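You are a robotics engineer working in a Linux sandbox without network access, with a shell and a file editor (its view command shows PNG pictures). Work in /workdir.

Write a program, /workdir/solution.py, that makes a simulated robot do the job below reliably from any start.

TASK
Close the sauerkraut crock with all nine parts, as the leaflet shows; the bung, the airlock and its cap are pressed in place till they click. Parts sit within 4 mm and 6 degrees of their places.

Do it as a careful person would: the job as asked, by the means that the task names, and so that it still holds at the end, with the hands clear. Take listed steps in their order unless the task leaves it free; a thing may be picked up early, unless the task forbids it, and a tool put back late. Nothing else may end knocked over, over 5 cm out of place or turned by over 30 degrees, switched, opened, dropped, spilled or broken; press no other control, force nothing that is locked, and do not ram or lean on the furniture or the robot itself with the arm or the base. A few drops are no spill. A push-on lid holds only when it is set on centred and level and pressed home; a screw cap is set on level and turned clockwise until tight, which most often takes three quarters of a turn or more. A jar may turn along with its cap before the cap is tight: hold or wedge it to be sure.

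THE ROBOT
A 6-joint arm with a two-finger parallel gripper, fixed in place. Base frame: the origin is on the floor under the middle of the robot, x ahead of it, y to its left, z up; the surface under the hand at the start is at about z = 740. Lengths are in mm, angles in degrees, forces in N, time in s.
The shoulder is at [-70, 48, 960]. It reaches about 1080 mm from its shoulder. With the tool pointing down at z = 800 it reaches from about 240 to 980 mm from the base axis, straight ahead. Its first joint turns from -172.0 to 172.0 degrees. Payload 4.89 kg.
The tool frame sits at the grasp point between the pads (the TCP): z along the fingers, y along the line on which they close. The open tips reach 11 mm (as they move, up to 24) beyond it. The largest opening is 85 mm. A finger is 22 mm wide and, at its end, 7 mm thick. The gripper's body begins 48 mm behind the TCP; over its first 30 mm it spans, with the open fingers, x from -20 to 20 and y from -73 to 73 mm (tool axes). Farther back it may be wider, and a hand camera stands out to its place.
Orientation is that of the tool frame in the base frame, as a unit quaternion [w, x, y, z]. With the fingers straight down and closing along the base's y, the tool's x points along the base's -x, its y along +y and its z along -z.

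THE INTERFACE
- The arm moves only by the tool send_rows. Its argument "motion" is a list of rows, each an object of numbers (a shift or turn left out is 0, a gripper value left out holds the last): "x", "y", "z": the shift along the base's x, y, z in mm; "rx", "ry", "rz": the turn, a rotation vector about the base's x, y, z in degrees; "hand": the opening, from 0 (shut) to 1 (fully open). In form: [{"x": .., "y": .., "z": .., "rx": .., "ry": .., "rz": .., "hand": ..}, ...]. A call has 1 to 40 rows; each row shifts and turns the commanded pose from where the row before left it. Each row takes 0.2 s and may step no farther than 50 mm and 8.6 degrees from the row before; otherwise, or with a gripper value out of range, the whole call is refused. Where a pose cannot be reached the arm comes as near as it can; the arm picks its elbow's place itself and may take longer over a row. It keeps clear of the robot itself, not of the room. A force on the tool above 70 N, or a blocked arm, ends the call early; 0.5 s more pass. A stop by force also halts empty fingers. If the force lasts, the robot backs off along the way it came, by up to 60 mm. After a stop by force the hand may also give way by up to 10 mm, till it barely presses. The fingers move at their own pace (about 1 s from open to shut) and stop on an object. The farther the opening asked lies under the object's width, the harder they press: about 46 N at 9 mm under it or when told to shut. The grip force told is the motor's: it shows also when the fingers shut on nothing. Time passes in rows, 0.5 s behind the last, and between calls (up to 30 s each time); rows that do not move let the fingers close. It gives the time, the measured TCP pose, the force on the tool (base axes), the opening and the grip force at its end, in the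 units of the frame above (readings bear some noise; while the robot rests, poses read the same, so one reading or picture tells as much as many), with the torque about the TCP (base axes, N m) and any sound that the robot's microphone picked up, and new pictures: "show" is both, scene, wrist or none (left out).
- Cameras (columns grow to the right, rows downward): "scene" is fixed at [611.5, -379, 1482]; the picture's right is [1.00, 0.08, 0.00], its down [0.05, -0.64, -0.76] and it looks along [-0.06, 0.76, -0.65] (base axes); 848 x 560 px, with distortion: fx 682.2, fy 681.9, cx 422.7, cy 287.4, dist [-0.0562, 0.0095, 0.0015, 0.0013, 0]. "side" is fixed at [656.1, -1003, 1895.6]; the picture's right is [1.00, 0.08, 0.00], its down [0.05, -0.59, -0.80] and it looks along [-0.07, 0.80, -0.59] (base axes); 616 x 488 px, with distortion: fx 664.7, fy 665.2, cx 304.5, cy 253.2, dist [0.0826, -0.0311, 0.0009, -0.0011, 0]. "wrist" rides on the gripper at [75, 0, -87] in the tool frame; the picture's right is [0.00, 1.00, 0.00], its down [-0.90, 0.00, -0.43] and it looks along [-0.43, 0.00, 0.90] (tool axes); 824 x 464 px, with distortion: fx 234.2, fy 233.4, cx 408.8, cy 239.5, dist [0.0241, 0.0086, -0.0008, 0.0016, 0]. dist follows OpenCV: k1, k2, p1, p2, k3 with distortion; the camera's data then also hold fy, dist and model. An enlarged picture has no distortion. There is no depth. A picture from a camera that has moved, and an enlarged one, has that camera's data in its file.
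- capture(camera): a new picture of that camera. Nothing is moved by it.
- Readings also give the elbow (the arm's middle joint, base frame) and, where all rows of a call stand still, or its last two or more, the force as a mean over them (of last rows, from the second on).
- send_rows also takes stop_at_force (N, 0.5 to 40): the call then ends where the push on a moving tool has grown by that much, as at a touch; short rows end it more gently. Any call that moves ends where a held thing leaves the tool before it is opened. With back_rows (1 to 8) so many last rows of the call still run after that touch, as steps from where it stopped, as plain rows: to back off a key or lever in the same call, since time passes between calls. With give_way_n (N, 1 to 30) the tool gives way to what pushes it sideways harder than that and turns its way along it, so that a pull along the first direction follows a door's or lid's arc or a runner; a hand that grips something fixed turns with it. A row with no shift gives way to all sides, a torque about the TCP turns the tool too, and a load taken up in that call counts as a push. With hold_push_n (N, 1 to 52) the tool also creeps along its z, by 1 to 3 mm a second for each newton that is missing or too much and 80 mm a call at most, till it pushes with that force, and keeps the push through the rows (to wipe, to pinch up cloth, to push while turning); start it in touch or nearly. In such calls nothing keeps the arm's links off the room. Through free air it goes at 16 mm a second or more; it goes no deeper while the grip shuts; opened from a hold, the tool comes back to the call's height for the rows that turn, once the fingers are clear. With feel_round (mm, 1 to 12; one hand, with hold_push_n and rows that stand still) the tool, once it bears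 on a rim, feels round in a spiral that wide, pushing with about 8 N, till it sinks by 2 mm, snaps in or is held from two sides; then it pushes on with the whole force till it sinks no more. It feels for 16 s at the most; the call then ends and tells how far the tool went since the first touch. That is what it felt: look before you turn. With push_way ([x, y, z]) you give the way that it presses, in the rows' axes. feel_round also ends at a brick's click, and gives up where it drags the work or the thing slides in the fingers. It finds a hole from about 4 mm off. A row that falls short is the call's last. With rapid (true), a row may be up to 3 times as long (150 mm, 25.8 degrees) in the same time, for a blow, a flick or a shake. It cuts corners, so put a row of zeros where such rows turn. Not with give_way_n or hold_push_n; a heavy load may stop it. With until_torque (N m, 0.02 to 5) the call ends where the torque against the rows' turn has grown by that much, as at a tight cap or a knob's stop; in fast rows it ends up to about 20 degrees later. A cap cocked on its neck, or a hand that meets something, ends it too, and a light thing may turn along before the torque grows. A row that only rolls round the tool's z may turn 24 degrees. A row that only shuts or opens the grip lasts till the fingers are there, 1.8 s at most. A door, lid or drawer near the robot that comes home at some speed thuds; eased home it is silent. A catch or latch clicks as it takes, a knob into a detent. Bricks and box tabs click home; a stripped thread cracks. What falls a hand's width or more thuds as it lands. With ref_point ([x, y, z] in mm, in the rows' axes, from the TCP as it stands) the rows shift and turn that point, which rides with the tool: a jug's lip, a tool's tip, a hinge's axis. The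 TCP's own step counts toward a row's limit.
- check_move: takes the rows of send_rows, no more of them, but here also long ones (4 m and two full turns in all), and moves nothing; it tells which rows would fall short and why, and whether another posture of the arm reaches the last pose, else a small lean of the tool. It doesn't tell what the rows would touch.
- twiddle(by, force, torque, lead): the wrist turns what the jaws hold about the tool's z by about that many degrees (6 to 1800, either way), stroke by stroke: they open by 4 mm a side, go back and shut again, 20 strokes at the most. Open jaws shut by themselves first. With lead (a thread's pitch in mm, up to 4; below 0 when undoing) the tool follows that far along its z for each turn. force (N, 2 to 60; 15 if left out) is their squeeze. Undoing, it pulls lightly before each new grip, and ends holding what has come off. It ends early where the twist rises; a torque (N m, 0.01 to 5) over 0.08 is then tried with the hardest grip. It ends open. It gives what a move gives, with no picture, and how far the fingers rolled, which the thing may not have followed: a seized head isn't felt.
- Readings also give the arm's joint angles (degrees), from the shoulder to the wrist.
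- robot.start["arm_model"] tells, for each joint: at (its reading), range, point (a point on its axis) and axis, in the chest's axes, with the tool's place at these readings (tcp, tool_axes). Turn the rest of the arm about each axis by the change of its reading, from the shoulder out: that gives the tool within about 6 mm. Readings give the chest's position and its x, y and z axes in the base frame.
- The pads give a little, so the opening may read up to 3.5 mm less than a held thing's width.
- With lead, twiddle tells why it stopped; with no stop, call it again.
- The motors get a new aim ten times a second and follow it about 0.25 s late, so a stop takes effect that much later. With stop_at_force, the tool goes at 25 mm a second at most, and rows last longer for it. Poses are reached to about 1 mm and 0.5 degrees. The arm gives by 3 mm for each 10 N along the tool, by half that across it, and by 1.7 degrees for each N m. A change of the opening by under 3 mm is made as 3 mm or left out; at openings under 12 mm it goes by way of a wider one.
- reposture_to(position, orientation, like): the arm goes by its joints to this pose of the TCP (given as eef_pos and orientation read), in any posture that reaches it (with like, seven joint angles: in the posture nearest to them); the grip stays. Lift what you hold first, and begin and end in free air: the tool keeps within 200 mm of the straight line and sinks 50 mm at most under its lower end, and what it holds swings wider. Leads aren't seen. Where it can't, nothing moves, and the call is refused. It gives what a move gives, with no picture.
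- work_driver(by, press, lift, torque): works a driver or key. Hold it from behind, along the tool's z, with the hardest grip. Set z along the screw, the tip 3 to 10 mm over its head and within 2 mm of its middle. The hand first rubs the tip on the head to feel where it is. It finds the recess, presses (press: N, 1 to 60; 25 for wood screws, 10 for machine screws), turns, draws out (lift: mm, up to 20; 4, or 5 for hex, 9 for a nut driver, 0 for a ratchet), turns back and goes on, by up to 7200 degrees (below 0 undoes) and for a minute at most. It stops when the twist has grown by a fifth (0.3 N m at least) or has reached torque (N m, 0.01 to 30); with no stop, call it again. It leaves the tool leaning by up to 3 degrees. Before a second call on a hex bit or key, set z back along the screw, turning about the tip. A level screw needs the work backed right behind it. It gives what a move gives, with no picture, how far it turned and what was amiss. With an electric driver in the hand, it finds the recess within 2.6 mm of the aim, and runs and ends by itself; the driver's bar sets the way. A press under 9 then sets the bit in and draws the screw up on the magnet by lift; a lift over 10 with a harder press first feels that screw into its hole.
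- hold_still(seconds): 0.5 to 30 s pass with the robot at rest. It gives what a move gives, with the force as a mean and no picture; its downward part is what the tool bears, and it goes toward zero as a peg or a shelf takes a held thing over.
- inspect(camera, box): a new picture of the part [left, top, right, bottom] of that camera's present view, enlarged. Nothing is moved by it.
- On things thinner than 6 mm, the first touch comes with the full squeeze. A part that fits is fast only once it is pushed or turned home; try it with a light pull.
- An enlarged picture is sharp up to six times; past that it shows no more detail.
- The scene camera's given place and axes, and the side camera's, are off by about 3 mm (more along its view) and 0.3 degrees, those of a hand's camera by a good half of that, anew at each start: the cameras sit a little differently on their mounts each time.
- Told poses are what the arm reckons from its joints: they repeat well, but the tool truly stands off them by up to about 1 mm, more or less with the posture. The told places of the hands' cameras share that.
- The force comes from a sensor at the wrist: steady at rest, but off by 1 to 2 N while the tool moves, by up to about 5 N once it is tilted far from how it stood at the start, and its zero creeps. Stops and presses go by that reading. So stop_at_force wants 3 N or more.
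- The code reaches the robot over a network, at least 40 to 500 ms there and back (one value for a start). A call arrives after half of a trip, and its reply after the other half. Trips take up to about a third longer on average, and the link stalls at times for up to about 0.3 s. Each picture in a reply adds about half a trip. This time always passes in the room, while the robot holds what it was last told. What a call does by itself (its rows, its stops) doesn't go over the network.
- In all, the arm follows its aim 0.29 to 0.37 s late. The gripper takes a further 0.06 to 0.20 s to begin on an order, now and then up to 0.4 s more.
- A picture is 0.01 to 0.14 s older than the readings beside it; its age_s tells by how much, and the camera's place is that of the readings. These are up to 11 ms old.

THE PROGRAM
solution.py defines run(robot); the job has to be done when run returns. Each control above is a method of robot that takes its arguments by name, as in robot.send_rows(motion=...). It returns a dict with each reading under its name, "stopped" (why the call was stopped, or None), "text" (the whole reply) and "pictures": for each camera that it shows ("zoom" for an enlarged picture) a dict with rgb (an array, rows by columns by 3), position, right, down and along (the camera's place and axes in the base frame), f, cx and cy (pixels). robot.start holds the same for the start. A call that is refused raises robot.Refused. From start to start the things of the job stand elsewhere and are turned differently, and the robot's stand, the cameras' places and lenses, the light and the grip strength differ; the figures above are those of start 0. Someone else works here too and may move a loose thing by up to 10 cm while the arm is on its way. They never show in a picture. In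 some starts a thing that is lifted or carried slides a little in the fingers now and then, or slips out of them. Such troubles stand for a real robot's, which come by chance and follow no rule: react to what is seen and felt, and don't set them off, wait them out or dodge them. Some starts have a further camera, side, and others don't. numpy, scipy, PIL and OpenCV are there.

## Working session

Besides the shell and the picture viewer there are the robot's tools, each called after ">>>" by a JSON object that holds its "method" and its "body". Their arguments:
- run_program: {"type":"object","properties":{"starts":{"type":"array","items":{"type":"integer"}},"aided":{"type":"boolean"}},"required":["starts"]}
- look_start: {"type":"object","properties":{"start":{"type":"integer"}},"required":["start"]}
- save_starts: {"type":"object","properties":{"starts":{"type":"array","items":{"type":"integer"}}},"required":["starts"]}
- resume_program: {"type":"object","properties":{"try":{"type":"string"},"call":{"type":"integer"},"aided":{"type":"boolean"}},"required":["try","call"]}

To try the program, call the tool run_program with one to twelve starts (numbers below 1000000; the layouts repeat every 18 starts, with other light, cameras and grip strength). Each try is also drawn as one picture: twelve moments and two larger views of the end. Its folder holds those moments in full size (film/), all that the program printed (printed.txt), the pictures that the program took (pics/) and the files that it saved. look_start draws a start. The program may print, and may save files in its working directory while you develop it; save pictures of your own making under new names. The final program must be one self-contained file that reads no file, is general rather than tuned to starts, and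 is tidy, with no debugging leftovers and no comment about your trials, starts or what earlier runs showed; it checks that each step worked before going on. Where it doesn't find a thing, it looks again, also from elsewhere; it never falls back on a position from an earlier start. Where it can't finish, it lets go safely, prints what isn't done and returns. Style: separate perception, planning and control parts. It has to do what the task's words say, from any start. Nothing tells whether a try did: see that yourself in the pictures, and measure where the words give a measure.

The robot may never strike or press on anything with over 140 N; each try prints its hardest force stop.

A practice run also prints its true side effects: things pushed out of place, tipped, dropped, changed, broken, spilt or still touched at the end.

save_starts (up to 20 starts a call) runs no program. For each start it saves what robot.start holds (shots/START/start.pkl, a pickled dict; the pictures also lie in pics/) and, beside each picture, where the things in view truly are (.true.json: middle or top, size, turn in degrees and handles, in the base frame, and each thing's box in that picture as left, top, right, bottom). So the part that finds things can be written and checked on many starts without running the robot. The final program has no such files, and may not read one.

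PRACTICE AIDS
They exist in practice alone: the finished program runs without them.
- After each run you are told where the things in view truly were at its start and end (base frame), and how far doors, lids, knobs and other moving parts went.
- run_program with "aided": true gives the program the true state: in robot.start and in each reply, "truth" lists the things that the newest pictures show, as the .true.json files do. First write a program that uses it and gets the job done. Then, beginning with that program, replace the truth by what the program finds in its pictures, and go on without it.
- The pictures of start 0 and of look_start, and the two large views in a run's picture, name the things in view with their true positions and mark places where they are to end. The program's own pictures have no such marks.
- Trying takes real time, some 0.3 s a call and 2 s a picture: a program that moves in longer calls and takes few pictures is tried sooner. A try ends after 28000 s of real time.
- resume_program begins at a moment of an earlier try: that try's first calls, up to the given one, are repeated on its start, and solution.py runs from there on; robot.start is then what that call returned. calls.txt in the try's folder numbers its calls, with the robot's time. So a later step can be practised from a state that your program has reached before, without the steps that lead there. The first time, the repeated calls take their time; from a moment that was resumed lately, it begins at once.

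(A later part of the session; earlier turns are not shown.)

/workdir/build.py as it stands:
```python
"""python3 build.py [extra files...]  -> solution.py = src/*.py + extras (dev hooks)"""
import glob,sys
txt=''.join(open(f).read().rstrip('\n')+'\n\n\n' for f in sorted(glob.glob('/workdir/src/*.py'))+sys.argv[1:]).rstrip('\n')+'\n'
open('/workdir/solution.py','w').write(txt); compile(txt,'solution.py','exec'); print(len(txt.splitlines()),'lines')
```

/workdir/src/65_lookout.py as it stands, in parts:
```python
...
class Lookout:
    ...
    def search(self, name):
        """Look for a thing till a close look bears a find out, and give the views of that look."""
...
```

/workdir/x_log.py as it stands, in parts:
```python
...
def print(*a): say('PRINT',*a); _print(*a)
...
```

>>> {"method": "resume_program", "body": {"try": "034_start38", "call": 373}}

```text
start 38: the program ran to its end; ended at 1118 s after 94 calls; force stops 1, the hardest at 70 N; side effects: none; picture: runs/037_start38/film.png
truly, at the start (base frame, mm): sauerkraut crock middle [417.0, 559.0, 804.0], turned -45.0 degrees; press plate middle [338.0, 734.0, 770.0], turned -45.0 degrees; half-moon weight middle [265.0, 446.0, 763.0], turned 29.0 degrees; half-moon weight middle [260.0, 861.0, 769.0], turned -45.0 degrees; crock seal middle [166.0, 746.0, 757.0], turned -45.0 degrees; crock lid middle [691.0, 431.0, 770.0], turned -106.0 degrees; airlock float middle [483.0, 243.0, 757.0], turned 15.0 degrees; rubber bung middle [661.0, 149.0, 754.0], turned -139.0 degrees; airlock middle [568.0, 345.0, 770.0], turned -66.0 degrees; airlock cap middle [594.0, 188.0, 758.0], turned 20.0 degrees; green work board middle [438.0, 537.0, 754.0], turned -45.0 degrees; crock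 leaflet middle [474.0, 841.0, 873.0], turned -45.0 degrees
truly, at the end (base frame, mm): sauerkraut crock middle [417.0, 559.0, 804.0], turned -45.0 degrees; press plate middle [416.0, 560.0, 825.0], turned -73.0 degrees; half-moon weight middle [443.0, 584.0, 830.0], turned -46.0 degrees; half-moon weight middle [392.0, 534.0, 830.0], turned 134.0 degrees; crock seal middle [417.0, 559.0, 857.0], turned -147.0 degrees; crock lid middle [418.0, 559.0, 874.0], turned 12.0 degrees; airlock float middle [609.0, 398.0, 769.0], turned 26.0 degrees; rubber bung middle [418.0, 559.0, 893.0], turned -34.0 degrees; airlock middle [418.0, 559.0, 919.0], turned -59.0 degrees; airlock cap middle [594.0, 188.0, 758.0], turned 20.0 degrees; green work board middle [438.0, 537.0, 754.0], turned -45.0 degrees; crock leaflet middle [474.0, 841.0, 873.0], turned -45.0 degrees
airlock: it isn't where it was; looking again
```

>>> {"method": "resume_program", "body": {"try": "034_start51", "call": 305}}

```text
start 51: the program ran to its end; ended at 650 s after 36 calls; force stops 0; side effects: none; picture: runs/038_start51/film.png
truly, at the start (base frame, mm): sauerkraut crock middle [559.0, 629.0, 804.0], turned -45.0 degrees; press plate middle [479.0, 805.0, 770.0], turned -45.0 degrees; half-moon weight middle [382.0, 565.0, 764.0], turned -167.0 degrees; half-moon weight middle [402.0, 932.0, 769.0], turned -45.0 degrees; crock seal middle [308.0, 817.0, 757.0], turned -45.0 degrees; crock lid middle [820.0, 532.0, 770.0], turned 23.0 degrees; airlock float middle [648.0, 303.0, 751.0], turned -52.0 degrees; rubber bung middle [669.0, 414.0, 764.0], turned -112.0 degrees; airlock middle [831.0, 308.0, 786.0], turned -45.0 degrees; airlock cap middle [735.0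, 245.0, 755.0], turned 58.0 degrees
truly, at the end (base frame, mm): sauerkraut crock middle [559.0, 629.0, 804.0], turned -45.0 degrees; press plate middle [558.0, 629.0, 825.0], turned -42.0 degrees; half-moon weight middle [584.0, 656.0, 830.0], turned -44.0 degrees; half-moon weight middle [534.0, 605.0, 830.0], turned 135.0 degrees; crock seal middle [560.0, 628.0, 857.0], turned -29.0 degrees; crock lid middle [560.0, 627.0, 874.0], turned 121.0 degrees; airlock float middle [648.0, 303.0, 751.0], turned -52.0 degrees; rubber bung middle [669.0, 414.0, 764.0], turned -112.0 degrees; airlock middle [831.0, 308.0, 786.0], turned -45.0 degrees; airlock cap middle [735.0, 245.0, 755.0], turned 58.0 degrees
lid: the crock isn't where it was
crock: it isn't where it was; looking again
```

>>> {"method": "resume_program", "body": {"try": "034_start45", "call": 543}}

```text
start 45: the program ran to its end; ended at 1349 s after 75 calls; force stops 0; side effects: none; picture: runs/039_start45/film.png
truly, at the start (base frame, mm): sauerkraut crock middle [638.0, 424.0, 804.0], turned -139.0 degrees; press plate middle [550.0, 734.0, 770.0], turned -45.0 degrees; half-moon weight middle [441.0, 541.0, 768.0], turned -125.0 degrees; half-moon weight middle [472.0, 861.0, 769.0], turned -45.0 degrees; crock seal middle [378.0, 746.0, 757.0], turned -45.0 degrees; crock lid middle [814.0, 539.0, 770.0], turned -44.0 degrees; airlock float middle [832.0, 133.0, 757.0], turned 147.0 degrees; rubber bung middle [706.0, 237.0, 752.0], turned 97.0 degrees; airlock middle [867.0, 183.0, 770.0], turned -118.0 degrees; airlock cap middle [780.0, 195.0, 754.0], turned 162.0 degrees
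truly, at the end (base frame, mm): sauerkraut crock middle [639.0, 424.0, 804.0], turned -139.0 degrees; press plate middle [639.0, 424.0, 825.0], turned -55.0 degrees; half-moon weight middle [662.0, 397.0, 830.0], turned -138.0 degrees; half-moon weight middle [615.0, 450.0, 830.0], turned 41.0 degrees; crock seal middle [638.0, 424.0, 857.0], turned -75.0 degrees; crock lid middle [639.0, 424.0, 874.0], turned -67.0 degrees; airlock float middle [637.0, 424.0, 929.0], turned 1.0 degrees; rubber bung middle [639.0, 424.0, 893.0], turned 144.0 degrees; airlock middle [639.0, 424.0, 919.0], turned 125.0 degrees; airlock cap middle [639.0, 424.0, 951.0], turned -143.0 degrees
cap: it isn't where it was; looking again
```

>>> {"method": "resume_program", "body": {"try": "034_start37", "call": 140}}

```text
start 37: the program ran to its end; ended at 479 s after 53 calls; force stops 0; side effects: none; picture: runs/040_start37/film.png
truly, at the start (base frame, mm): sauerkraut crock middle [523.0, 523.0, 804.0], turned -45.0 degrees; press plate middle [444.0, 699.0, 770.0], turned -45.0 degrees; half-moon weight middle [379.0, 481.0, 769.0], turned -55.0 degrees; half-moon weight middle [366.0, 826.0, 769.0], turned -45.0 degrees; crock seal middle [218.0, 653.0, 757.0], turned -122.0 degrees; crock lid middle [775.0, 468.0, 770.0], turned -126.0 degrees; airlock float middle [597.0, 219.0, 757.0], turned 94.0 degrees; rubber bung middle [768.0, 153.0, 764.0], turned 113.0 degrees; airlock middle [683.0, 219.0, 770.0], turned -139.0 degrees; airlock cap middle [637.0, 265.0, 758.0], turned 166.0 degrees; green work board middle [544.0, 502.0, 754.0], turned -45.0 degrees
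truly, at the end (base frame, mm): sauerkraut crock middle [523.0, 523.0, 804.0], turned -45.0 degrees; press plate middle [521.0, 523.0, 825.0], turned -33.0 degrees; half-moon weight middle [497.0, 499.0, 830.0], turned 135.0 degrees; half-moon weight middle [547.0, 549.0, 830.0], turned -44.0 degrees; crock seal middle [218.0, 653.0, 757.0], turned -122.0 degrees; crock lid middle [775.0, 468.0, 770.0], turned -126.0 degrees; airlock float middle [597.0, 219.0, 757.0], turned 94.0 degrees; rubber bung middle [768.0, 153.0, 764.0], turned 113.0 degrees; airlock middle [681.0, 221.0, 770.0], turned 132.0 degrees; airlock cap middle [637.0, 265.0, 758.0], turned 166.0 degrees; green work board middle [544.0, 502.0, 754.0], turned -45.0 degrees
weight 2: it isn't where it was; looking again
```

```bash
cd /workdir; python3 build.py x_log.py; awk 'length>120{print FILENAME": "FNR}' src/*.py; python3 -m pyflakes solution.py 2>/dev/null | head; cat chk.py; ls runs | tail -5
```

```text
2462 lines
# usage: paste end positions: start crock(x y z yaw) plate w1(x y z yaw) w2 seal lid float bung airlock cap
import sys,numpy as np
TILT={0:7.0,4:7.2,7:9.6,8:8.0,12:7.0}
for line in sys.stdin:
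    v=[float(x) for x in line.replace(',',' ').replace('|',' ').split()]
    if not v: continue
    s=int(v[0]); t=np.radians(TILT.get(s%18,0)); ax=np.array([-np.sin(t)/2**.5,-np.sin(t)/2**.5,np.cos(t)]); c=np.array(v[1:4]); yaw=np.radians(v[4]); v=v[5:]
    x=np.array([np.cos(yaw),np.sin(yaw),0]); x[2]=-(x@ax)/ax[2]; x/=np.linalg.norm(x); y=np.cross(ax,x); out=[]
    for n,h in zip('plate w w seal lid float bung airlock cap'.split(),(21,26,26,53.3,70.5,125,89,115,146.6)):
        p=np.array(v[:3])-c-h*ax; v=v[3:]; e=''
        if n=='w': p-=35.5*np.sign(p@y)*y; e='/%.0f'%abs((v[0]-np.degrees(yaw)+90)%180-90); v=v[1:]
        out.append('%s %.1f%s'%(n,np.linalg.norm(p),e))
    print(s,' '.join(out))
036_start40
037_start38
038_start51
039_start45
040_start37
```

>>> {"method": "run_program", "body": {"starts": [104,105,106,107,109,110,111,113]}}

```text
start 104: the program ran to its end; ended at 708 s after 333 calls; force stops 0; side effects: none; picture: runs/041_start104/film.png
truly, at the start (base frame, mm): sauerkraut crock middle [599.0, 402.0, 804.0], turned -144.0 degrees; press plate middle [550.0, 734.0, 770.0], turned -45.0 degrees; half-moon weight middle [480.0, 583.0, 769.0], turned -175.0 degrees; half-moon weight middle [472.0, 861.0, 769.0], turned -45.0 degrees; crock seal middle [378.0, 746.0, 757.0], turned -45.0 degrees; crock lid middle [907.0, 477.0, 770.0], turned -105.0 degrees; airlock float middle [936.0, 201.0, 757.0], turned -152.0 degrees; rubber bung middle [801.0, 274.0, 764.0], turned 104.0 degrees; airlock middle [762.0, 157.0, 758.0], turned -92.0 degrees; airlock cap middle [833.0, 335.0, 758.0], turned 106.0 degrees
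truly, at the end (base frame, mm): sauerkraut crock middle [599.0, 403.0, 804.0], turned -144.0 degrees; press plate middle [599.0, 402.0, 825.0], turned -58.0 degrees; half-moon weight middle [577.0, 432.0, 830.0], turned 36.0 degrees; half-moon weight middle [620.0, 373.0, 830.0], turned -145.0 degrees; crock seal middle [600.0, 402.0, 857.0], turned -102.0 degrees; crock lid middle [599.0, 402.0, 874.0], turned 10.0 degrees; airlock float middle [598.0, 402.0, 929.0], turned -103.0 degrees; rubber bung middle [599.0, 402.0, 893.0], turned 75.0 degrees; airlock middle [599.0, 402.0, 919.0], turned -5.0 degrees; airlock cap middle [599.0, 402.0, 951.0], turned 152.0 degrees
The crock is closed.

start 105: the program ran to its end; ended at 621 s after 355 calls; force stops 1, the hardest at 70 N; side effects: none; picture: runs/041_start105/film.png
truly, at the start (base frame, mm): sauerkraut crock middle [559.0, 629.0, 804.0], turned -45.0 degrees; press plate middle [479.0, 805.0, 770.0], turned -45.0 degrees; half-moon weight middle [382.0, 565.0, 764.0], turned -167.0 degrees; half-moon weight middle [402.0, 932.0, 769.0], turned -45.0 degrees; crock seal middle [308.0, 817.0, 757.0], turned -45.0 degrees; crock lid middle [820.0, 532.0, 770.0], turned 23.0 degrees; airlock float middle [648.0, 303.0, 751.0], turned -52.0 degrees; rubber bung middle [669.0, 414.0, 764.0], turned -112.0 degrees; airlock middle [831.0, 308.0, 786.0], turned -45.0 degrees; airlock cap middle [735.0, 245.0, 755.0], turned 58.0 degrees
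truly, at the end (base frame, mm): sauerkraut crock middle [559.0, 629.0, 804.0], turned -45.0 degrees; press plate middle [559.0, 629.0, 825.0], turned -100.0 degrees; half-moon weight middle [535.0, 605.0, 830.0], turned 136.0 degrees; half-moon weight middle [584.0, 654.0, 830.0], turned -44.0 degrees; crock seal middle [558.0, 629.0, 857.0], turned -70.0 degrees; crock lid middle [558.0, 629.0, 874.0], turned -67.0 degrees; airlock float middle [558.0, 628.0, 929.0], turned 124.0 degrees; rubber bung middle [558.0, 629.0, 893.0], turned -121.0 degrees; airlock middle [558.0, 629.0, 919.0], turned 16.0 degrees; airlock cap middle [558.0, 629.0, 951.0], turned 92.0 degrees
The crock is closed.

start 106: the program ran to its end; ended at 667 s after 361 calls; force stops 1, the hardest at 70 N; side effects: none; picture: runs/041_start106/film.png
truly, at the start (base frame, mm): sauerkraut crock middle [483.0, 499.0, 804.0], turned -132.0 degrees; press plate middle [409.0, 663.0, 770.0], turned -45.0 degrees; half-moon weight middle [297.0, 430.0, 763.0], turned 78.0 degrees; half-moon weight middle [331.0, 791.0, 769.0], turned -45.0 degrees; crock seal middle [192.0, 614.0, 757.0], turned 91.0 degrees; crock lid middle [778.0, 417.0, 768.0], turned -108.0 degrees; airlock float middle [721.0, 128.0, 769.0], turned -147.0 degrees; rubber bung middle [514.0, 217.0, 752.0], turned 57.0 degrees; airlock middle [582.0, 70.0, 758.0], turned 77.0 degrees; airlock cap middle [681.0, 85.0, 755.0], turned 44.0 degrees
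truly, at the end (base frame, mm): sauerkraut crock middle [483.0, 499.0, 804.0], turned -132.0 degrees; press plate middle [483.0, 499.0, 825.0], turned -21.0 degrees; half-moon weight middle [456.0, 523.0, 830.0], turned 48.0 degrees; half-moon weight middle [509.0, 474.0, 830.0], turned -132.0 degrees; crock seal middle [483.0, 499.0, 857.0], turned 41.0 degrees; crock lid middle [483.0, 498.0, 874.0], turned -17.0 degrees; airlock float middle [484.0, 498.0, 929.0], turned -113.0 degrees; rubber bung middle [483.0, 498.0, 893.0], turned 76.0 degrees; airlock middle [483.0, 498.0, 919.0], turned -115.0 degrees; airlock cap middle [483.0, 498.0, 951.0], turned 134.0 degrees
bung: the fingers didn't close on it as they should
The crock is closed.

start 107: the program ran to its end; ended at 620 s after 342 calls; force stops 0; side effects: none; picture: runs/041_start107/film.png
truly, at the start (base frame, mm): sauerkraut crock middle [488.0, 559.0, 804.0], turned -45.0 degrees; press plate middle [409.0, 734.0, 770.0], turned -45.0 degrees; half-moon weight middle [308.0, 466.0, 763.0], turned -140.0 degrees; half-moon weight middle [331.0, 861.0, 769.0], turned -45.0 degrees; crock seal middle [237.0, 746.0, 757.0], turned -45.0 degrees; crock lid middle [767.0, 455.0, 770.0], turned -70.0 degrees; airlock float middle [815.0, 219.0, 751.0], turned 43.0 degrees; rubber bung middle [712.0, 129.0, 752.0], turned 128.0 degrees; airlock middle [566.0, 180.0, 758.0], turned 108.0 degrees; airlock cap middle [500.0, 175.0, 746.0], turned 154.0 degrees
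truly, at the end (base frame, mm): sauerkraut crock middle [488.0, 559.0, 804.0], turned -45.0 degrees; press plate middle [488.0, 559.0, 825.0], turned -92.0 degrees; half-moon weight middle [463.0, 533.0, 830.0], turned 136.0 degrees; half-moon weight middle [513.0, 584.0, 830.0], turned -44.0 degrees; crock seal middle [488.0, 559.0, 857.0], turned -68.0 degrees; crock lid middle [489.0, 560.0, 874.0], turned -102.0 degrees; airlock float middle [490.0, 560.0, 929.0], turned 93.0 degrees; rubber bung middle [489.0, 560.0, 893.0], turned 145.0 degrees; airlock middle [489.0, 560.0, 919.0], turned 51.0 degrees; airlock cap middle [489.0, 560.0, 951.0], turned 135.0 degrees
The crock is closed.

start 109: the program ran to its end; ended at 583 s after 338 calls; force stops 1, the hardest at 70 N; side effects: none; picture: runs/041_start109/film.png
truly, at the start (base frame, mm): sauerkraut crock middle [523.0, 523.0, 804.0], turned -45.0 degrees; press plate middle [444.0, 699.0, 770.0], turned -45.0 degrees; half-moon weight middle [379.0, 481.0, 769.0], turned -55.0 degrees; half-moon weight middle [366.0, 826.0, 769.0], turned -45.0 degrees; crock seal middle [218.0, 653.0, 757.0], turned -123.0 degrees; crock lid middle [775.0, 468.0, 770.0], turned -126.0 degrees; airlock float middle [597.0, 219.0, 757.0], turned 94.0 degrees; rubber bung middle [768.0, 153.0, 764.0], turned 113.0 degrees; airlock middle [683.0, 219.0, 770.0], turned -139.0 degrees; airlock cap middle [637.0, 265.0, 758.0], turned 166.0 degrees
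truly, at the end (base frame, mm): sauerkraut crock middle [523.0, 523.0, 804.0], turned -45.0 degrees; press plate middle [523.0, 523.0, 825.0], turned -74.0 degrees; half-moon weight middle [548.0, 548.0, 830.0], turned -44.0 degrees; half-moon weight middle [498.0, 499.0, 830.0], turned 135.0 degrees; crock seal middle [523.0, 523.0, 857.0], turned -71.0 degrees; crock lid middle [523.0, 523.0, 874.0], turned -13.0 degrees; airlock float middle [524.0, 522.0, 929.0], turned 113.0 degrees; rubber bung middle [523.0, 523.0, 893.0], turned 141.0 degrees; airlock middle [523.0, 523.0, 919.0], turned 89.0 degrees; airlock cap middle [523.0, 523.0, 951.0], turned -142.0 degrees
The crock is closed.

start 110: the program ran to its end; ended at 599 s after 354 calls; force stops 1, the hardest at 70 N; side effects: none; picture: runs/041_start110/film.png
truly, at the start (base frame, mm): sauerkraut crock middle [417.0, 559.0, 804.0], turned -45.0 degrees; press plate middle [338.0, 734.0, 770.0], turned -45.0 degrees; half-moon weight middle [265.0, 446.0, 763.0], turned 29.0 degrees; half-moon weight middle [260.0, 861.0, 769.0], turned -45.0 degrees; crock seal middle [166.0, 746.0, 757.0], turned -45.0 degrees; crock lid middle [691.0, 431.0, 770.0], turned -106.0 degrees; airlock float middle [483.0, 243.0, 757.0], turned 15.0 degrees; rubber bung middle [661.0, 149.0, 754.0], turned -139.0 degrees; airlock middle [568.0, 345.0, 770.0], turned -66.0 degrees; airlock cap middle [594.0, 188.0, 758.0], turned 20.0 degrees
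truly, at the end (base frame, mm): sauerkraut crock middle [417.0, 559.0, 804.0], turned -45.0 degrees; press plate middle [417.0, 559.0, 825.0], turned -89.0 degrees; half-moon weight middle [442.0, 584.0, 830.0], turned -46.0 degrees; half-moon weight middle [392.0, 534.0, 830.0], turned 134.0 degrees; crock seal middle [418.0, 559.0, 857.0], turned -64.0 degrees; crock lid middle [417.0, 559.0, 874.0], turned -125.0 degrees; airlock float middle [418.0, 559.0, 929.0], turned 30.0 degrees; rubber bung middle [417.0, 559.0, 893.0], turned 158.0 degrees; airlock middle [417.0, 559.0, 919.0], turned 108.0 degrees; airlock cap middle [417.0, 559.0, 951.0], turned 76.0 degrees
The crock is closed.

start 111: the program ran to its end; ended at 569 s after 342 calls; force stops 0; side effects: none; picture: runs/041_start111/film.png
truly, at the start (base frame, mm): sauerkraut crock middle [597.0, 550.0, 804.0], turned 87.0 degrees; press plate middle [515.0, 769.0, 770.0], turned -45.0 degrees; half-moon weight middle [363.0, 550.0, 762.0], turned -134.0 degrees; half-moon weight middle [437.0, 897.0, 769.0], turned -45.0 degrees; crock seal middle [343.0, 781.0, 757.0], turned -45.0 degrees; crock lid middle [896.0, 373.0, 770.0], turned -67.0 degrees; airlock float middle [687.0, 391.0, 769.0], turned -106.0 degrees; rubber bung middle [819.0, 262.0, 764.0], turned 139.0 degrees; airlock middle [763.0, 126.0, 758.0], turned 67.0 degrees; airlock cap middle [622.0, 303.0, 746.0], turned 33.0 degrees
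truly, at the end (base frame, mm): sauerkraut crock middle [597.0, 550.0, 804.0], turned 87.0 degrees; press plate middle [597.0, 550.0, 825.0], turned -43.0 degrees; half-moon weight middle [632.0, 548.0, 830.0], turned -93.0 degrees; half-moon weight middle [561.0, 552.0, 830.0], turned 87.0 degrees; crock seal middle [597.0, 550.0, 857.0], turned -77.0 degrees; crock lid middle [597.0, 550.0, 874.0], turned -117.0 degrees; airlock float middle [599.0, 550.0, 929.0], turned -42.0 degrees; rubber bung middle [597.0, 550.0, 893.0], turned -170.0 degrees; airlock middle [597.0, 550.0, 919.0], turned 32.0 degrees; airlock cap middle [597.0, 550.0, 951.0], turned 73.0 degrees
The crock is closed.

start 113: the program ran to its end; ended at 660 s after 372 calls; force stops 0; side effects: none; picture: runs/041_start113/film.png
truly, at the start (base frame, mm): sauerkraut crock middle [531.0, 473.0, 804.0], turned -29.0 degrees; press plate middle [479.0, 734.0, 770.0], turned -45.0 degrees; half-moon weight middle [384.0, 617.0, 769.0], turned -45.0 degrees; half-moon weight middle [401.0, 861.0, 769.0], turned -45.0 degrees; crock seal middle [307.0, 746.0, 757.0], turned -45.0 degrees; crock lid middle [871.0, 449.0, 770.0], turned -16.0 degrees; airlock float middle [667.0, 191.0, 757.0], turned -13.0 degrees; rubber bung middle [644.0, 255.0, 752.0], turned -147.0 degrees; airlock middle [707.0, 350.0, 770.0], turned 5.0 degrees; airlock cap middle [616.0, 111.0, 746.0], turned 23.0 degrees
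truly, at the end (base frame, mm): sauerkraut crock middle [531.0, 473.0, 804.0], turned -29.0 degrees; press plate middle [531.0, 473.0, 825.0], turned -41.0 degrees; half-moon weight middle [548.0, 504.0, 830.0], turned -28.0 degrees; half-moon weight middle [513.0, 442.0, 830.0], turned 151.0 degrees; crock seal middle [532.0, 473.0, 857.0], turned -91.0 degrees; crock lid middle [532.0, 473.0, 874.0], turned 111.0 degrees; airlock float middle [532.0, 473.0, 929.0], turned 7.0 degrees; rubber bung middle [532.0, 473.0, 893.0], turned -95.0 degrees; airlock middle [532.0, 473.0, 919.0], turned -4.0 degrees; airlock cap middle [532.0, 473.0, 951.0], turned 87.0 degrees
seal: the fingers didn't close on it as they should
lid: stopped in row 5: the held thing left the tool; the commanded pose is now the measured one
The crock is closed.
```

```bash
cd /workdir; python3 chk.py <<'E'
104 599 403 804 -144 | 599 402 825 | 577 432 830 36 | 620 373 830 -145 | 600 402 857 | 599 402 874 | 598 402 929 | 599 402 893 | 599 402 919 | 599 402 951
105 559 629 804 -45 | 559 629 825 | 535 605 830 136 | 584 654 830 -44 | 558 629 857 | 558 629 874 | 558 628 929 | 558 629 893 | 558 629 919 | 558 629 951
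106 483 499 804 -132 | 483 499 825 | 456 523 830 48 | 509 474 830 -132 | 483 499 857 | 483 498 874 | 484 498 929 | 483 498 893 | 483 498 919 | 483 498 951
107 488 559 804 -45 | 488 559 825 | 463 533 830 136 | 513 584 830 -44 | 488 559 857 | 489 560 874 | 490 560 929 | 489 560 893 | 489 560 919 | 489 560 951
109 523 523 804 -45 | 523 523 825 | 548 548 830 -44 | 498 499 830 135 | 523 523 857 | 523 523 874 | 524 522 929 | 523 523 893 | 523 523 919 | 523 523 951
110 417 559 804 -45 | 417 559 825 | 442 584 830 -46 | 392 534 830 134 | 418 559 857 | 417 559 874 | 418 559 929 | 417 559 893 | 417 559 919 | 417 559 951
111 597 550 804 87 | 597 550 825 | 632 548 830 -93 | 561 552 830 87 | 597 550 857 | 597 550 874 | 599 550 929 | 597 550 893 | 597 550 919 | 597 550 951
113 531 473 804 -29 | 531 473 825 | 548 504 830 -28 | 513 442 830 151 | 532 473 857 | 532 473 874 | 532 473 929 | 532 473 893 | 532 473 919 | 532 473 951
E
for s in 104 105 106 107 109 110 111 113; do echo $s snaps $(grep -c "snap" runs/041_start$s/log.txt) thuds $(grep -c "thud" runs/041_start$s/log.txt) $(tail -1 runs/041_start$s/log.txt); done; for s in 105 106 109 110; do grep -B3 -A4 "force on the tool\|above 70\|70 N" runs/041_start$s/log.txt | cut -c1-210; echo; done
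```

```text
104 plate 1.0 w 1.2/0 w 1.3/1 seal 1.4 lid 1.1 float 1.4 bung 1.0 airlock 1.0 cap 1.1
105 plate 0.0 w 1.6/1 w 0.1/1 seal 1.0 lid 1.1 float 1.4 bung 1.0 airlock 1.0 cap 1.1
106 plate 0.0 w 0.7/0 w 1.3/0 seal 0.3 lid 1.1 float 1.4 bung 1.0 airlock 1.0 cap 1.1
107 plate 0.0 w 0.9/1 w 0.1/1 seal 0.3 lid 1.5 float 2.2 bung 1.4 airlock 1.4 cap 1.5
109 plate 0.0 w 0.1/1 w 1.1/0 seal 0.3 lid 0.5 float 1.4 bung 0.0 airlock 0.0 cap 0.4
110 plate 0.0 w 0.1/1 w 0.1/1 seal 1.0 lid 0.5 float 1.0 bung 0.0 airlock 0.0 cap 0.4
111 plate 0.0 w 0.5/0 w 0.6/0 seal 0.3 lid 0.5 float 2.0 bung 0.0 airlock 0.0 cap 0.4
113 plate 0.0 w 0.2/1 w 0.8/0 seal 1.0 lid 1.1 float 1.0 bung 1.0 airlock 1.0 cap 1.1
104 snaps 3 thuds 0 end cpu 117.74 MB 392
105 snaps 3 thuds 0 end cpu 92.78 MB 341
106 snaps 3 thuds 0 end cpu 110.35 MB 445
107 snaps 3 thuds 0 end cpu 91.80 MB 390
109 snaps 3 thuds 0 end cpu 97.64 MB 355
110 snaps 3 thuds 0 end cpu 122.50 MB 367
111 snaps 3 thuds 0 end cpu 100.44 MB 409
113 snaps 3 thuds 0 end cpu 111.11 MB 426
   #206 t371.5 rows 3 [-0.2 -0.2 -2.5]   -> [558.9 627.2 933.6] F [-0.6 -1.1 20.9] w 7.90 0.00  
   #207 t372.9 rows 3 [-0.1 -0.1 -2.5]   -> [558.9 627.1 933.2] F [-0.8 -1.3 24.4] w 7.90 0.00  
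   #208 t374.5 rows 3 [-0.1 -0.2 -2.5]   -> [558.9 627.1 932.8] F [-1.2 -1.7 28. ] w 7.90 0.10  
   #209 t375.5 rows 3 [-0.1 -0.2 -2.5]   -> [558.9 627.1 929.3] F [-11.1  -9.3  87.8] w 7.90 0.70 stopped in row 3: the force on the tool passed its limit at 70 N (the readings are from after the st {'heard': '
   #210 t378.3 rows 10 [-1.3 -1.1 31.2]   -> [557.5 626.5 959.8] F [ 0.1 -0.2 -0.1] w 7.90 0.10  
   #211 t379.7 rows 3 [ 1.   0.7 15.3]   -> [558.8 627.3 975.4] F [ 0.  -0.3  0.1] w 7.90 0.00  
   #212 t381.1 rows 3 [-0.3 -0.1 -0.3]   -> [558.7 627.3 975.3] F [-0.1 -0.2  0. ] w 7.90 0.10  
   #213 t383.3 rows 2 [0. 0. 0.] hand 85.0  -> [558.3 627.1 974.7] F [-0.1 -0.1  0.1] w 85.10 0.00  

   #218 t405.4 rows 3 [-0.1 -0.1 -2.5]   -> [482.4 497.8 934.1] F [-0.1 -0.5 23. ] w 8.40 0.40  
   #219 t406.9 rows 3 [-0.1 -0.1 -2.5]   -> [482.3 498.  933.6] F [-1.1 -1.3 28.4] w 8.40 0.50  
   #220 t408.3 rows 3 [-0.2 -0.2 -2.5]   -> [482.3 498.1 933.1] F [-1.9 -1.9 32.5] w 8.40 0.40  
   #221 t409.4 rows 3 [-0.3 -0.2 -2.5]   -> [482.6 498.7 929.8] F [-55.9 -28.2 199.2] w 8.40 0.50 stopped in row 3: the force on the tool passed its limit at 70 N (the readings are from after the st {'heard': '
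   #222 t414.3 rows 20 [-6.5 -3.3 69.7]   -> [475.9 494.5 999.2] F [ 0.4 -0.2  0.9] w 8.00 0.00  
   #223 t415.8 rows 3 [  4.9   2.6 -17.1]   -> [480.1 497.3 982.1] F [0.6 0.  1.4] w 8.00 0.10  
   #224 t417.2 rows 3 [ 2.6  0.9 -6.6]   -> [482.4 497.9 975.7] F [ 0.1 -0.3  1.4] w 8.00 0.10  
   #225 t419.5 rows 2 [0. 0. 0.] hand 85.0  -> [483.  498.1 975.9] F [ 0.3 -0.4  1.4] w 84.80 0.00  

   #201 t354.7 rows 3 [-0.1 -0.  -2.5]   -> [522.3 523.5 933.4] F [-1.8 -0.6 15.1] w 8.40 0.10  
   #202 t356.0 rows 3 [-0.2 -0.1 -2.5]   -> [522.1 523.4 932.8] F [-2.7 -1.2 19.9] w 8.40 0.10  
   #203 t357.4 rows 3 [-0.3 -0.2 -2.5]   -> [522.2 523.4 932.3] F [-3.1 -1.8 22.9] w 8.40 0.20  
   #204 t358.5 rows 3 [-0.4 -0.2 -2.5]   -> [522.  523.5 928.3] F [-2.3 -2.9 27.4] w 8.40 0.40 stopped in row 3: the force on the tool passed its limit at 70 N (the readings are from after the st {'heard': 'sna
   #205 t360.2 rows 5 [-0.2 -0.3  9.7]   -> [521.8 523.2 938. ] F [0.2 0.4 0.5] w 8.40 0.00  
   #206 t361.6 rows 3 [ 0.6  0.3 18. ]   -> [522.9 523.5 955.6] F [-0.1  0.6 -0.2] w 8.40 0.00  
   #207 t362.9 rows 3 [ 0.1  0.4 18.4]   -> [522.8 524.4 973.7] F [-0.2  0.3  0.5] w 8.40 0.10  
   #208 t365.0 rows 2 [0. 0. 0.] hand 85.0  -> [522.8 524.3 973.7] F [-0.2  0.4  0.2] w 85.20 0.10  

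   #214 t370.6 rows 3 [-0.3 -0.3 -2.5]   -> [417.  558.4 933.7] F [-1.1 -2.8 22.7] w 8.10 0.00  
   #215 t371.9 rows 3 [-0.1 -0.3 -2.5]   -> [416.9 558.2 933.6] F [-1.5 -3.5 28. ] w 8.10 0.00  
   #216 t373.2 rows 3 [-0.2 -0.4 -2.5]   -> [417.  558.  933.2] F [-2.5 -2.2 32. ] w 8.10 0.30  
   #217 t374.2 rows 3 [-0.3 -0.2 -2.5]   -> [417.6 558.7 929.3] F [-4.6 -2.7 42.7] w 8.10 0.00 stopped in row 3: the force on the tool passed its limit at 70 N (the readings are from after the st {'heard': 'sna
   #218 t376.1 rows 6 [-0.5 -0.3 15.3]   -> [417.1 558.8 944.5] F [-0.2 -0.1 -0.4] w 8.10 0.00  
   #219 t377.5 rows 3 [ 0. -0. 18.]   -> [416.9 558.8 962.1] F [ 0.  -0.1 -0.6] w 8.10 0.10  
   #220 t378.8 rows 3 [ 0.2 -0.  13.8]   -> [417.  558.2 976.2] F [-0.2 -0.3 -0.1] w 8.10 0.00  
   #221 t380.9 rows 2 [0. 0. 0.] hand 85.0  -> [417.1 558.3 976.2] F [-0.2 -0.3 -0.2] w 85.20 0.10  
```

```bash
cd /workdir; cat > t27.py <<'E'
import glob,re,sys,numpy as np
rows=[]
for f in sorted(glob.glob('runs/*/log.txt')):
    n=f.split('/')[1]
    if int(n[:3])<int(sys.argv[1]): continue
    ctx=''; prev=None
    for l in open(f):
        if not l.startswith(' '):
            if l.split()[0] in('put','press_home','take','set_down','shove','study','line_up'): ctx=l.split('[')[0].strip()
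        m=re.search(r'-> \[(.*?)\] F \[(.*?)\] w (\S+)',l)
        if m:
            p=np.array(m[1].split(),float); F=np.array(m[2].split(),float)
            if 'passed its limit' in l or np.linalg.norm(F)>60: print(n,ctx,'F',F,'before',prev[1][2],'dz %.1f'%(p[2]-prev[0][2]),'w',m[3],'snap' in l, 'LIMIT' if 'passed its' in l else '')
            prev=(p,F)
E
python3 t27.py 17; grep -h "passed its limit" runs/041_start106/printed.txt runs/041_start106/calls.txt | head
```

```text
018_start39 press_home bung F [-1.8 -0.1 30.6] before 31.9 dz -3.8 w 7.60 True LIMIT
018_start40 press_home bung F [-11.4  -5.2  41.1] before 32.7 dz -3.7 w 7.10 True LIMIT
022_start59 press_home bung F [-2.5  0.7  1.8] before 26.9 dz -3.5 w 7.60 True LIMIT
022_start60 press_home bung F [-3.5 -1.5 39.4] before 31.9 dz -3.7 w 7.20 True LIMIT
024_start47 press_home bung F [-1.7 -1.4 40.3] before 36.6 dz -3.8 w 8.40 True LIMIT
025_start61 press_home bung F [-13.8 -10.7  42.9] before 24.9 dz -3.7 w 7.20 True LIMIT
025_start63 press_home bung F [-2.3  0.7 25.6] before 20.2 dz -4.2 w 7.20 True LIMIT
027_start71 press_home bung F [-4.7 -5.1 47.4] before 30.4 dz -3.6 w 7.90 True LIMIT
027_start79 press_home bung F [-5.9 -8.1 36.1] before 34.7 dz -3.7 w 8.90 True LIMIT
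030_start112 press_home bung F [-3.  -2.5 23.4] before 21.4 dz -3.7 w 8.30 True LIMIT
030_start78 press_home bung F [-3.2 -2.1 35.1] before 26.2 dz -3.7 w 7.60 True LIMIT
031_start86 press_home bung F [-2.7 -3.2 33.2] before 27.1 dz -3.8 w 8.40 True LIMIT
031_start89 press_home bung F [-1.  -1.4 18.4] before 16.5 dz -4.2 w 8.00 True LIMIT
033_start96 press_home bung F [-2.1 -1.9 39.3] before 32.0 dz -3.7 w 8.30 True LIMIT
034_start38 press_home bung F [-0.4  0.   0.8] before 25.8 dz -3.6 w 8.50 True LIMIT
041_start105 press_home bung F [-11.1  -9.3  87.8] before 28.0 dz -3.5 w 7.90 True LIMIT
041_start106 press_home bung F [-55.9 -28.2 199.2] before 32.5 dz -3.3 w 8.40 True LIMIT
041_start109 press_home bung F [-2.3 -2.9 27.4] before 22.9 dz -4.0 w 8.40 True LIMIT
041_start110 press_home bung F [-4.6 -2.7 42.7] before 32.0 dz -3.9 w 8.10 True LIMIT
```

```bash
cd /workdir; cat > t28.py <<'E'
import glob,re,sys,numpy as np
for f in sorted(glob.glob('runs/*/log.txt')):
    n=f.split('/')[1]
    if int(n[:3])<int(sys.argv[1]): continue
    ctx=''; hist=[]
    for l in open(f):
        if not l.startswith(' '):
            if l.split()[0] in('put','press_home','take','set_down','shove','study'): ctx=l.split('[')[0].strip()
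        m=re.search(r'rows (\d+) \[(.*?)\].*-> \[(.*?)\] F \[(.*?)\] w (\S+)',l)
        if m:
            p=np.array(m[3].split(),float); F=np.array(m[4].split(),float); hist.append((p[2],F[2],float(m[2].split()[2])))
            if 'snap' in l and sys.argv[2] in ctx:
                print(n[4:].replace('start',''),ctx.split()[0][:5],' '.join('%.1f:%.0f'%(z-p[2],Fz) for z,Fz,_ in hist[-6:]),'z %.1f'%p[2],'LIMIT' if 'passed its' in l else '')
E
python3 t28.py 30 bung; echo; python3 t28.py 33 airlock; echo; python3 t28.py 33 cap
```

```text
108 press 5.5:10 5.4:15 5.0:19 4.5:23 4.0:28 0.0:23 z 924.0 
112 press 5.9:2 5.8:6 5.1:12 4.4:17 3.7:21 0.0:23 z 925.1 LIMIT
116 press 5.5:16 4.9:23 4.4:27 3.9:32 3.5:36 0.0:33 z 925.5 
120 press 13.7:-0 5.4:0 5.4:4 4.8:9 4.0:13 0.0:9 z 925.2 
133 press 5.8:5 5.7:12 5.3:16 4.7:21 4.3:25 0.0:21 z 927.0 
77 press 5.9:4 5.8:10 5.4:13 4.8:17 4.1:21 0.0:18 z 929.0 
78 press 5.5:10 5.4:14 4.8:19 4.5:22 3.7:26 0.0:35 z 929.3 LIMIT
81 press 5.7:5 5.3:9 5.1:13 4.3:16 3.8:20 0.0:18 z 929.6 
82 press 5.5:14 5.1:19 4.6:23 4.2:27 3.9:30 0.0:28 z 930.1 
85 press 5.8:0 5.8:3 5.5:9 4.7:13 4.1:17 0.0:16 z 929.0 
86 press 5.2:10 5.2:14 4.8:20 4.3:23 3.8:27 0.0:33 z 928.9 LIMIT
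87 press 5.7:14 5.5:17 5.3:21 4.9:24 4.5:28 0.0:28 z 929.1 
88 press 5.4:10 5.1:15 4.9:19 4.4:22 3.9:26 0.0:25 z 928.8 
89 press 5.3:1 5.3:4 5.2:9 4.8:13 4.2:16 0.0:18 z 929.5 LIMIT
91 press 5.3:0 5.3:4 5.0:9 4.3:12 3.3:16 0.0:14 z 929.5 
100 press 5.2:20 4.8:23 4.4:26 4.0:30 3.7:34 0.0:33 z 928.9 
101 press 5.5:16 5.2:23 4.9:27 4.5:32 3.9:36 0.0:32 z 929.0 
103 press 5.4:21 5.0:24 4.6:28 4.1:33 3.7:37 0.0:35 z 928.7 
92 press 5.1:20 4.7:24 4.3:28 4.0:32 3.8:35 0.0:32 z 929.3 
93 press 5.5:10 5.4:12 4.8:17 4.3:21 4.0:24 0.0:22 z 929.2 
95 press 5.4:5 5.4:11 5.2:14 4.4:19 4.0:22 0.0:19 z 929.2 
96 press 5.6:15 5.2:20 4.9:24 4.5:28 3.7:32 0.0:39 z 929.3 LIMIT
99 press 5.5:10 5.2:14 4.7:18 4.0:22 3.5:25 0.0:22 z 929.1 
38 press 5.4:11 5.1:15 4.6:19 4.0:22 3.6:26 0.0:1 z 929.4 LIMIT
45 press 5.8:9 5.4:13 4.9:17 4.5:20 4.0:24 0.0:22 z 929.0 
40 press 5.7:12 5.5:16 5.0:21 4.5:26 3.9:32 0.0:28 z 924.4 
104 press 5.5:1 5.4:5 5.1:11 4.6:14 3.6:18 0.0:15 z 929.1 
105 press 5.2:13 4.8:17 4.3:21 3.9:24 3.5:28 0.0:88 z 929.3 LIMIT
106 press 5.2:16 4.6:20 4.3:23 3.8:28 3.3:32 0.0:199 z 929.8 LIMIT
107 press 5.9:1 5.8:5 5.4:10 4.8:13 4.2:17 0.0:17 z 929.1 
109 press 5.3:6 5.3:11 5.1:15 4.5:20 4.0:23 0.0:27 z 928.3 LIMIT
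110 press 5.4:14 4.9:20 4.4:23 4.3:28 3.9:32 0.0:43 z 929.3 LIMIT
111 press 5.2:18 5.0:21 4.6:24 4.1:29 3.9:33 0.0:30 z 929.5 
113 press 5.3:21 5.0:25 4.6:29 4.3:33 3.7:38 0.0:34 z 929.2 

100 press 1.3:14 1.2:20 1.1:24 0.8:28 0.4:34 0.0:35 z 976.4 
101 press 9.2:0 1.4:1 1.3:4 1.1:11 1.0:16 0.0:20 z 976.7 
103 press 1.4:1 1.2:6 1.1:10 1.1:14 0.9:18 0.0:23 z 976.2 
92 press 1.4:0 1.2:6 1.1:10 1.0:14 1.0:20 0.0:23 z 976.6 
93 press 1.1:13 1.0:18 1.2:22 1.1:26 1.0:31 0.0:34 z 976.6 
95 press 1.0:6 0.9:11 0.8:15 0.9:21 0.8:25 0.0:28 z 977.0 
96 press 1.4:10 1.3:14 1.2:20 1.1:24 0.9:28 0.0:32 z 976.7 
99 press 1.6:13 1.4:19 1.4:23 1.0:28 0.9:32 0.0:34 z 976.3 
45 press 1.5:5 1.4:9 1.4:13 1.2:18 1.0:23 0.0:25 z 976.4 
38 press 2.0:2 1.8:5 1.6:11 1.5:15 1.5:21 0.0:24 z 976.4 
104 press 1.4:11 1.3:15 1.1:21 1.1:25 1.0:29 0.0:33 z 976.5 
105 press 1.3:9 1.2:13 1.1:18 0.8:22 0.7:26 0.0:29 z 976.5 
106 press 1.1:7 1.0:11 0.9:15 0.8:21 0.6:25 0.0:29 z 977.2 
107 press 1.8:2 1.6:7 1.6:11 1.5:15 0.9:20 0.0:23 z 976.4 
109 press 1.4:10 1.3:14 1.2:20 1.1:24 0.9:28 0.0:32 z 975.5 
110 press 1.3:10 1.1:15 1.0:18 0.8:24 1.0:29 0.0:33 z 976.8 
111 press 1.3:8 1.2:12 1.3:18 1.2:21 1.0:25 0.0:29 z 976.8 
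113 press 9.4:1 1.7:2 1.5:6 1.4:11 1.2:15 0.0:20 z 976.6 

100 press 1.3:6 1.1:10 1.0:14 0.9:20 0.7:24 0.0:26 z 980.7 
101 press 8.8:-0 1.7:1 1.4:6 1.2:11 1.2:15 0.0:19 z 980.8 
103 press 32.1:-0 9.8:-0 1.8:1 1.5:5 0.9:10 0.0:12 z 980.6 
92 press 2.0:1 1.8:5 1.6:10 1.1:14 1.0:18 0.0:22 z 980.7 
93 press 9.3:0 1.9:1 1.6:5 1.5:9 1.2:13 0.0:17 z 980.8 
95 press 1.8:2 1.6:6 1.4:11 1.3:14 1.0:18 0.0:22 z 980.9 
96 press 9.0:-0 1.8:1 1.5:5 1.3:9 1.4:13 0.0:17 z 980.9 
99 press 8.7:-0 1.6:1 1.3:5 1.1:9 0.7:13 0.0:16 z 981.0 
45 press 10.7:-0 1.6:0 1.4:4 1.3:8 1.1:12 0.0:15 z 980.7 
104 press 31.6:1 8.8:1 1.5:2 1.2:6 1.0:11 0.0:14 z 981.1 
105 press 1.6:5 1.4:9 1.3:13 1.2:17 1.1:21 0.0:23 z 980.7 
106 press 1.6:2 1.3:7 1.2:11 0.9:16 0.8:20 0.0:24 z 981.3 
107 press 10.1:1 1.7:2 1.5:7 1.3:11 1.2:14 0.0:18 z 980.6 
109 press 32.1:1 9.7:1 1.6:2 1.4:7 1.2:11 0.0:13 z 980.0 
110 press 1.7:1 1.4:6 1.3:10 1.2:15 1.1:18 0.0:23 z 981.1 
111 press 31.4:0 9.6:-1 1.6:1 1.3:5 1.1:9 0.0:12 z 981.4 
113 press 9.8:1 1.5:2 1.2:6 1.1:10 0.8:14 0.0:18 z 981.1 
```

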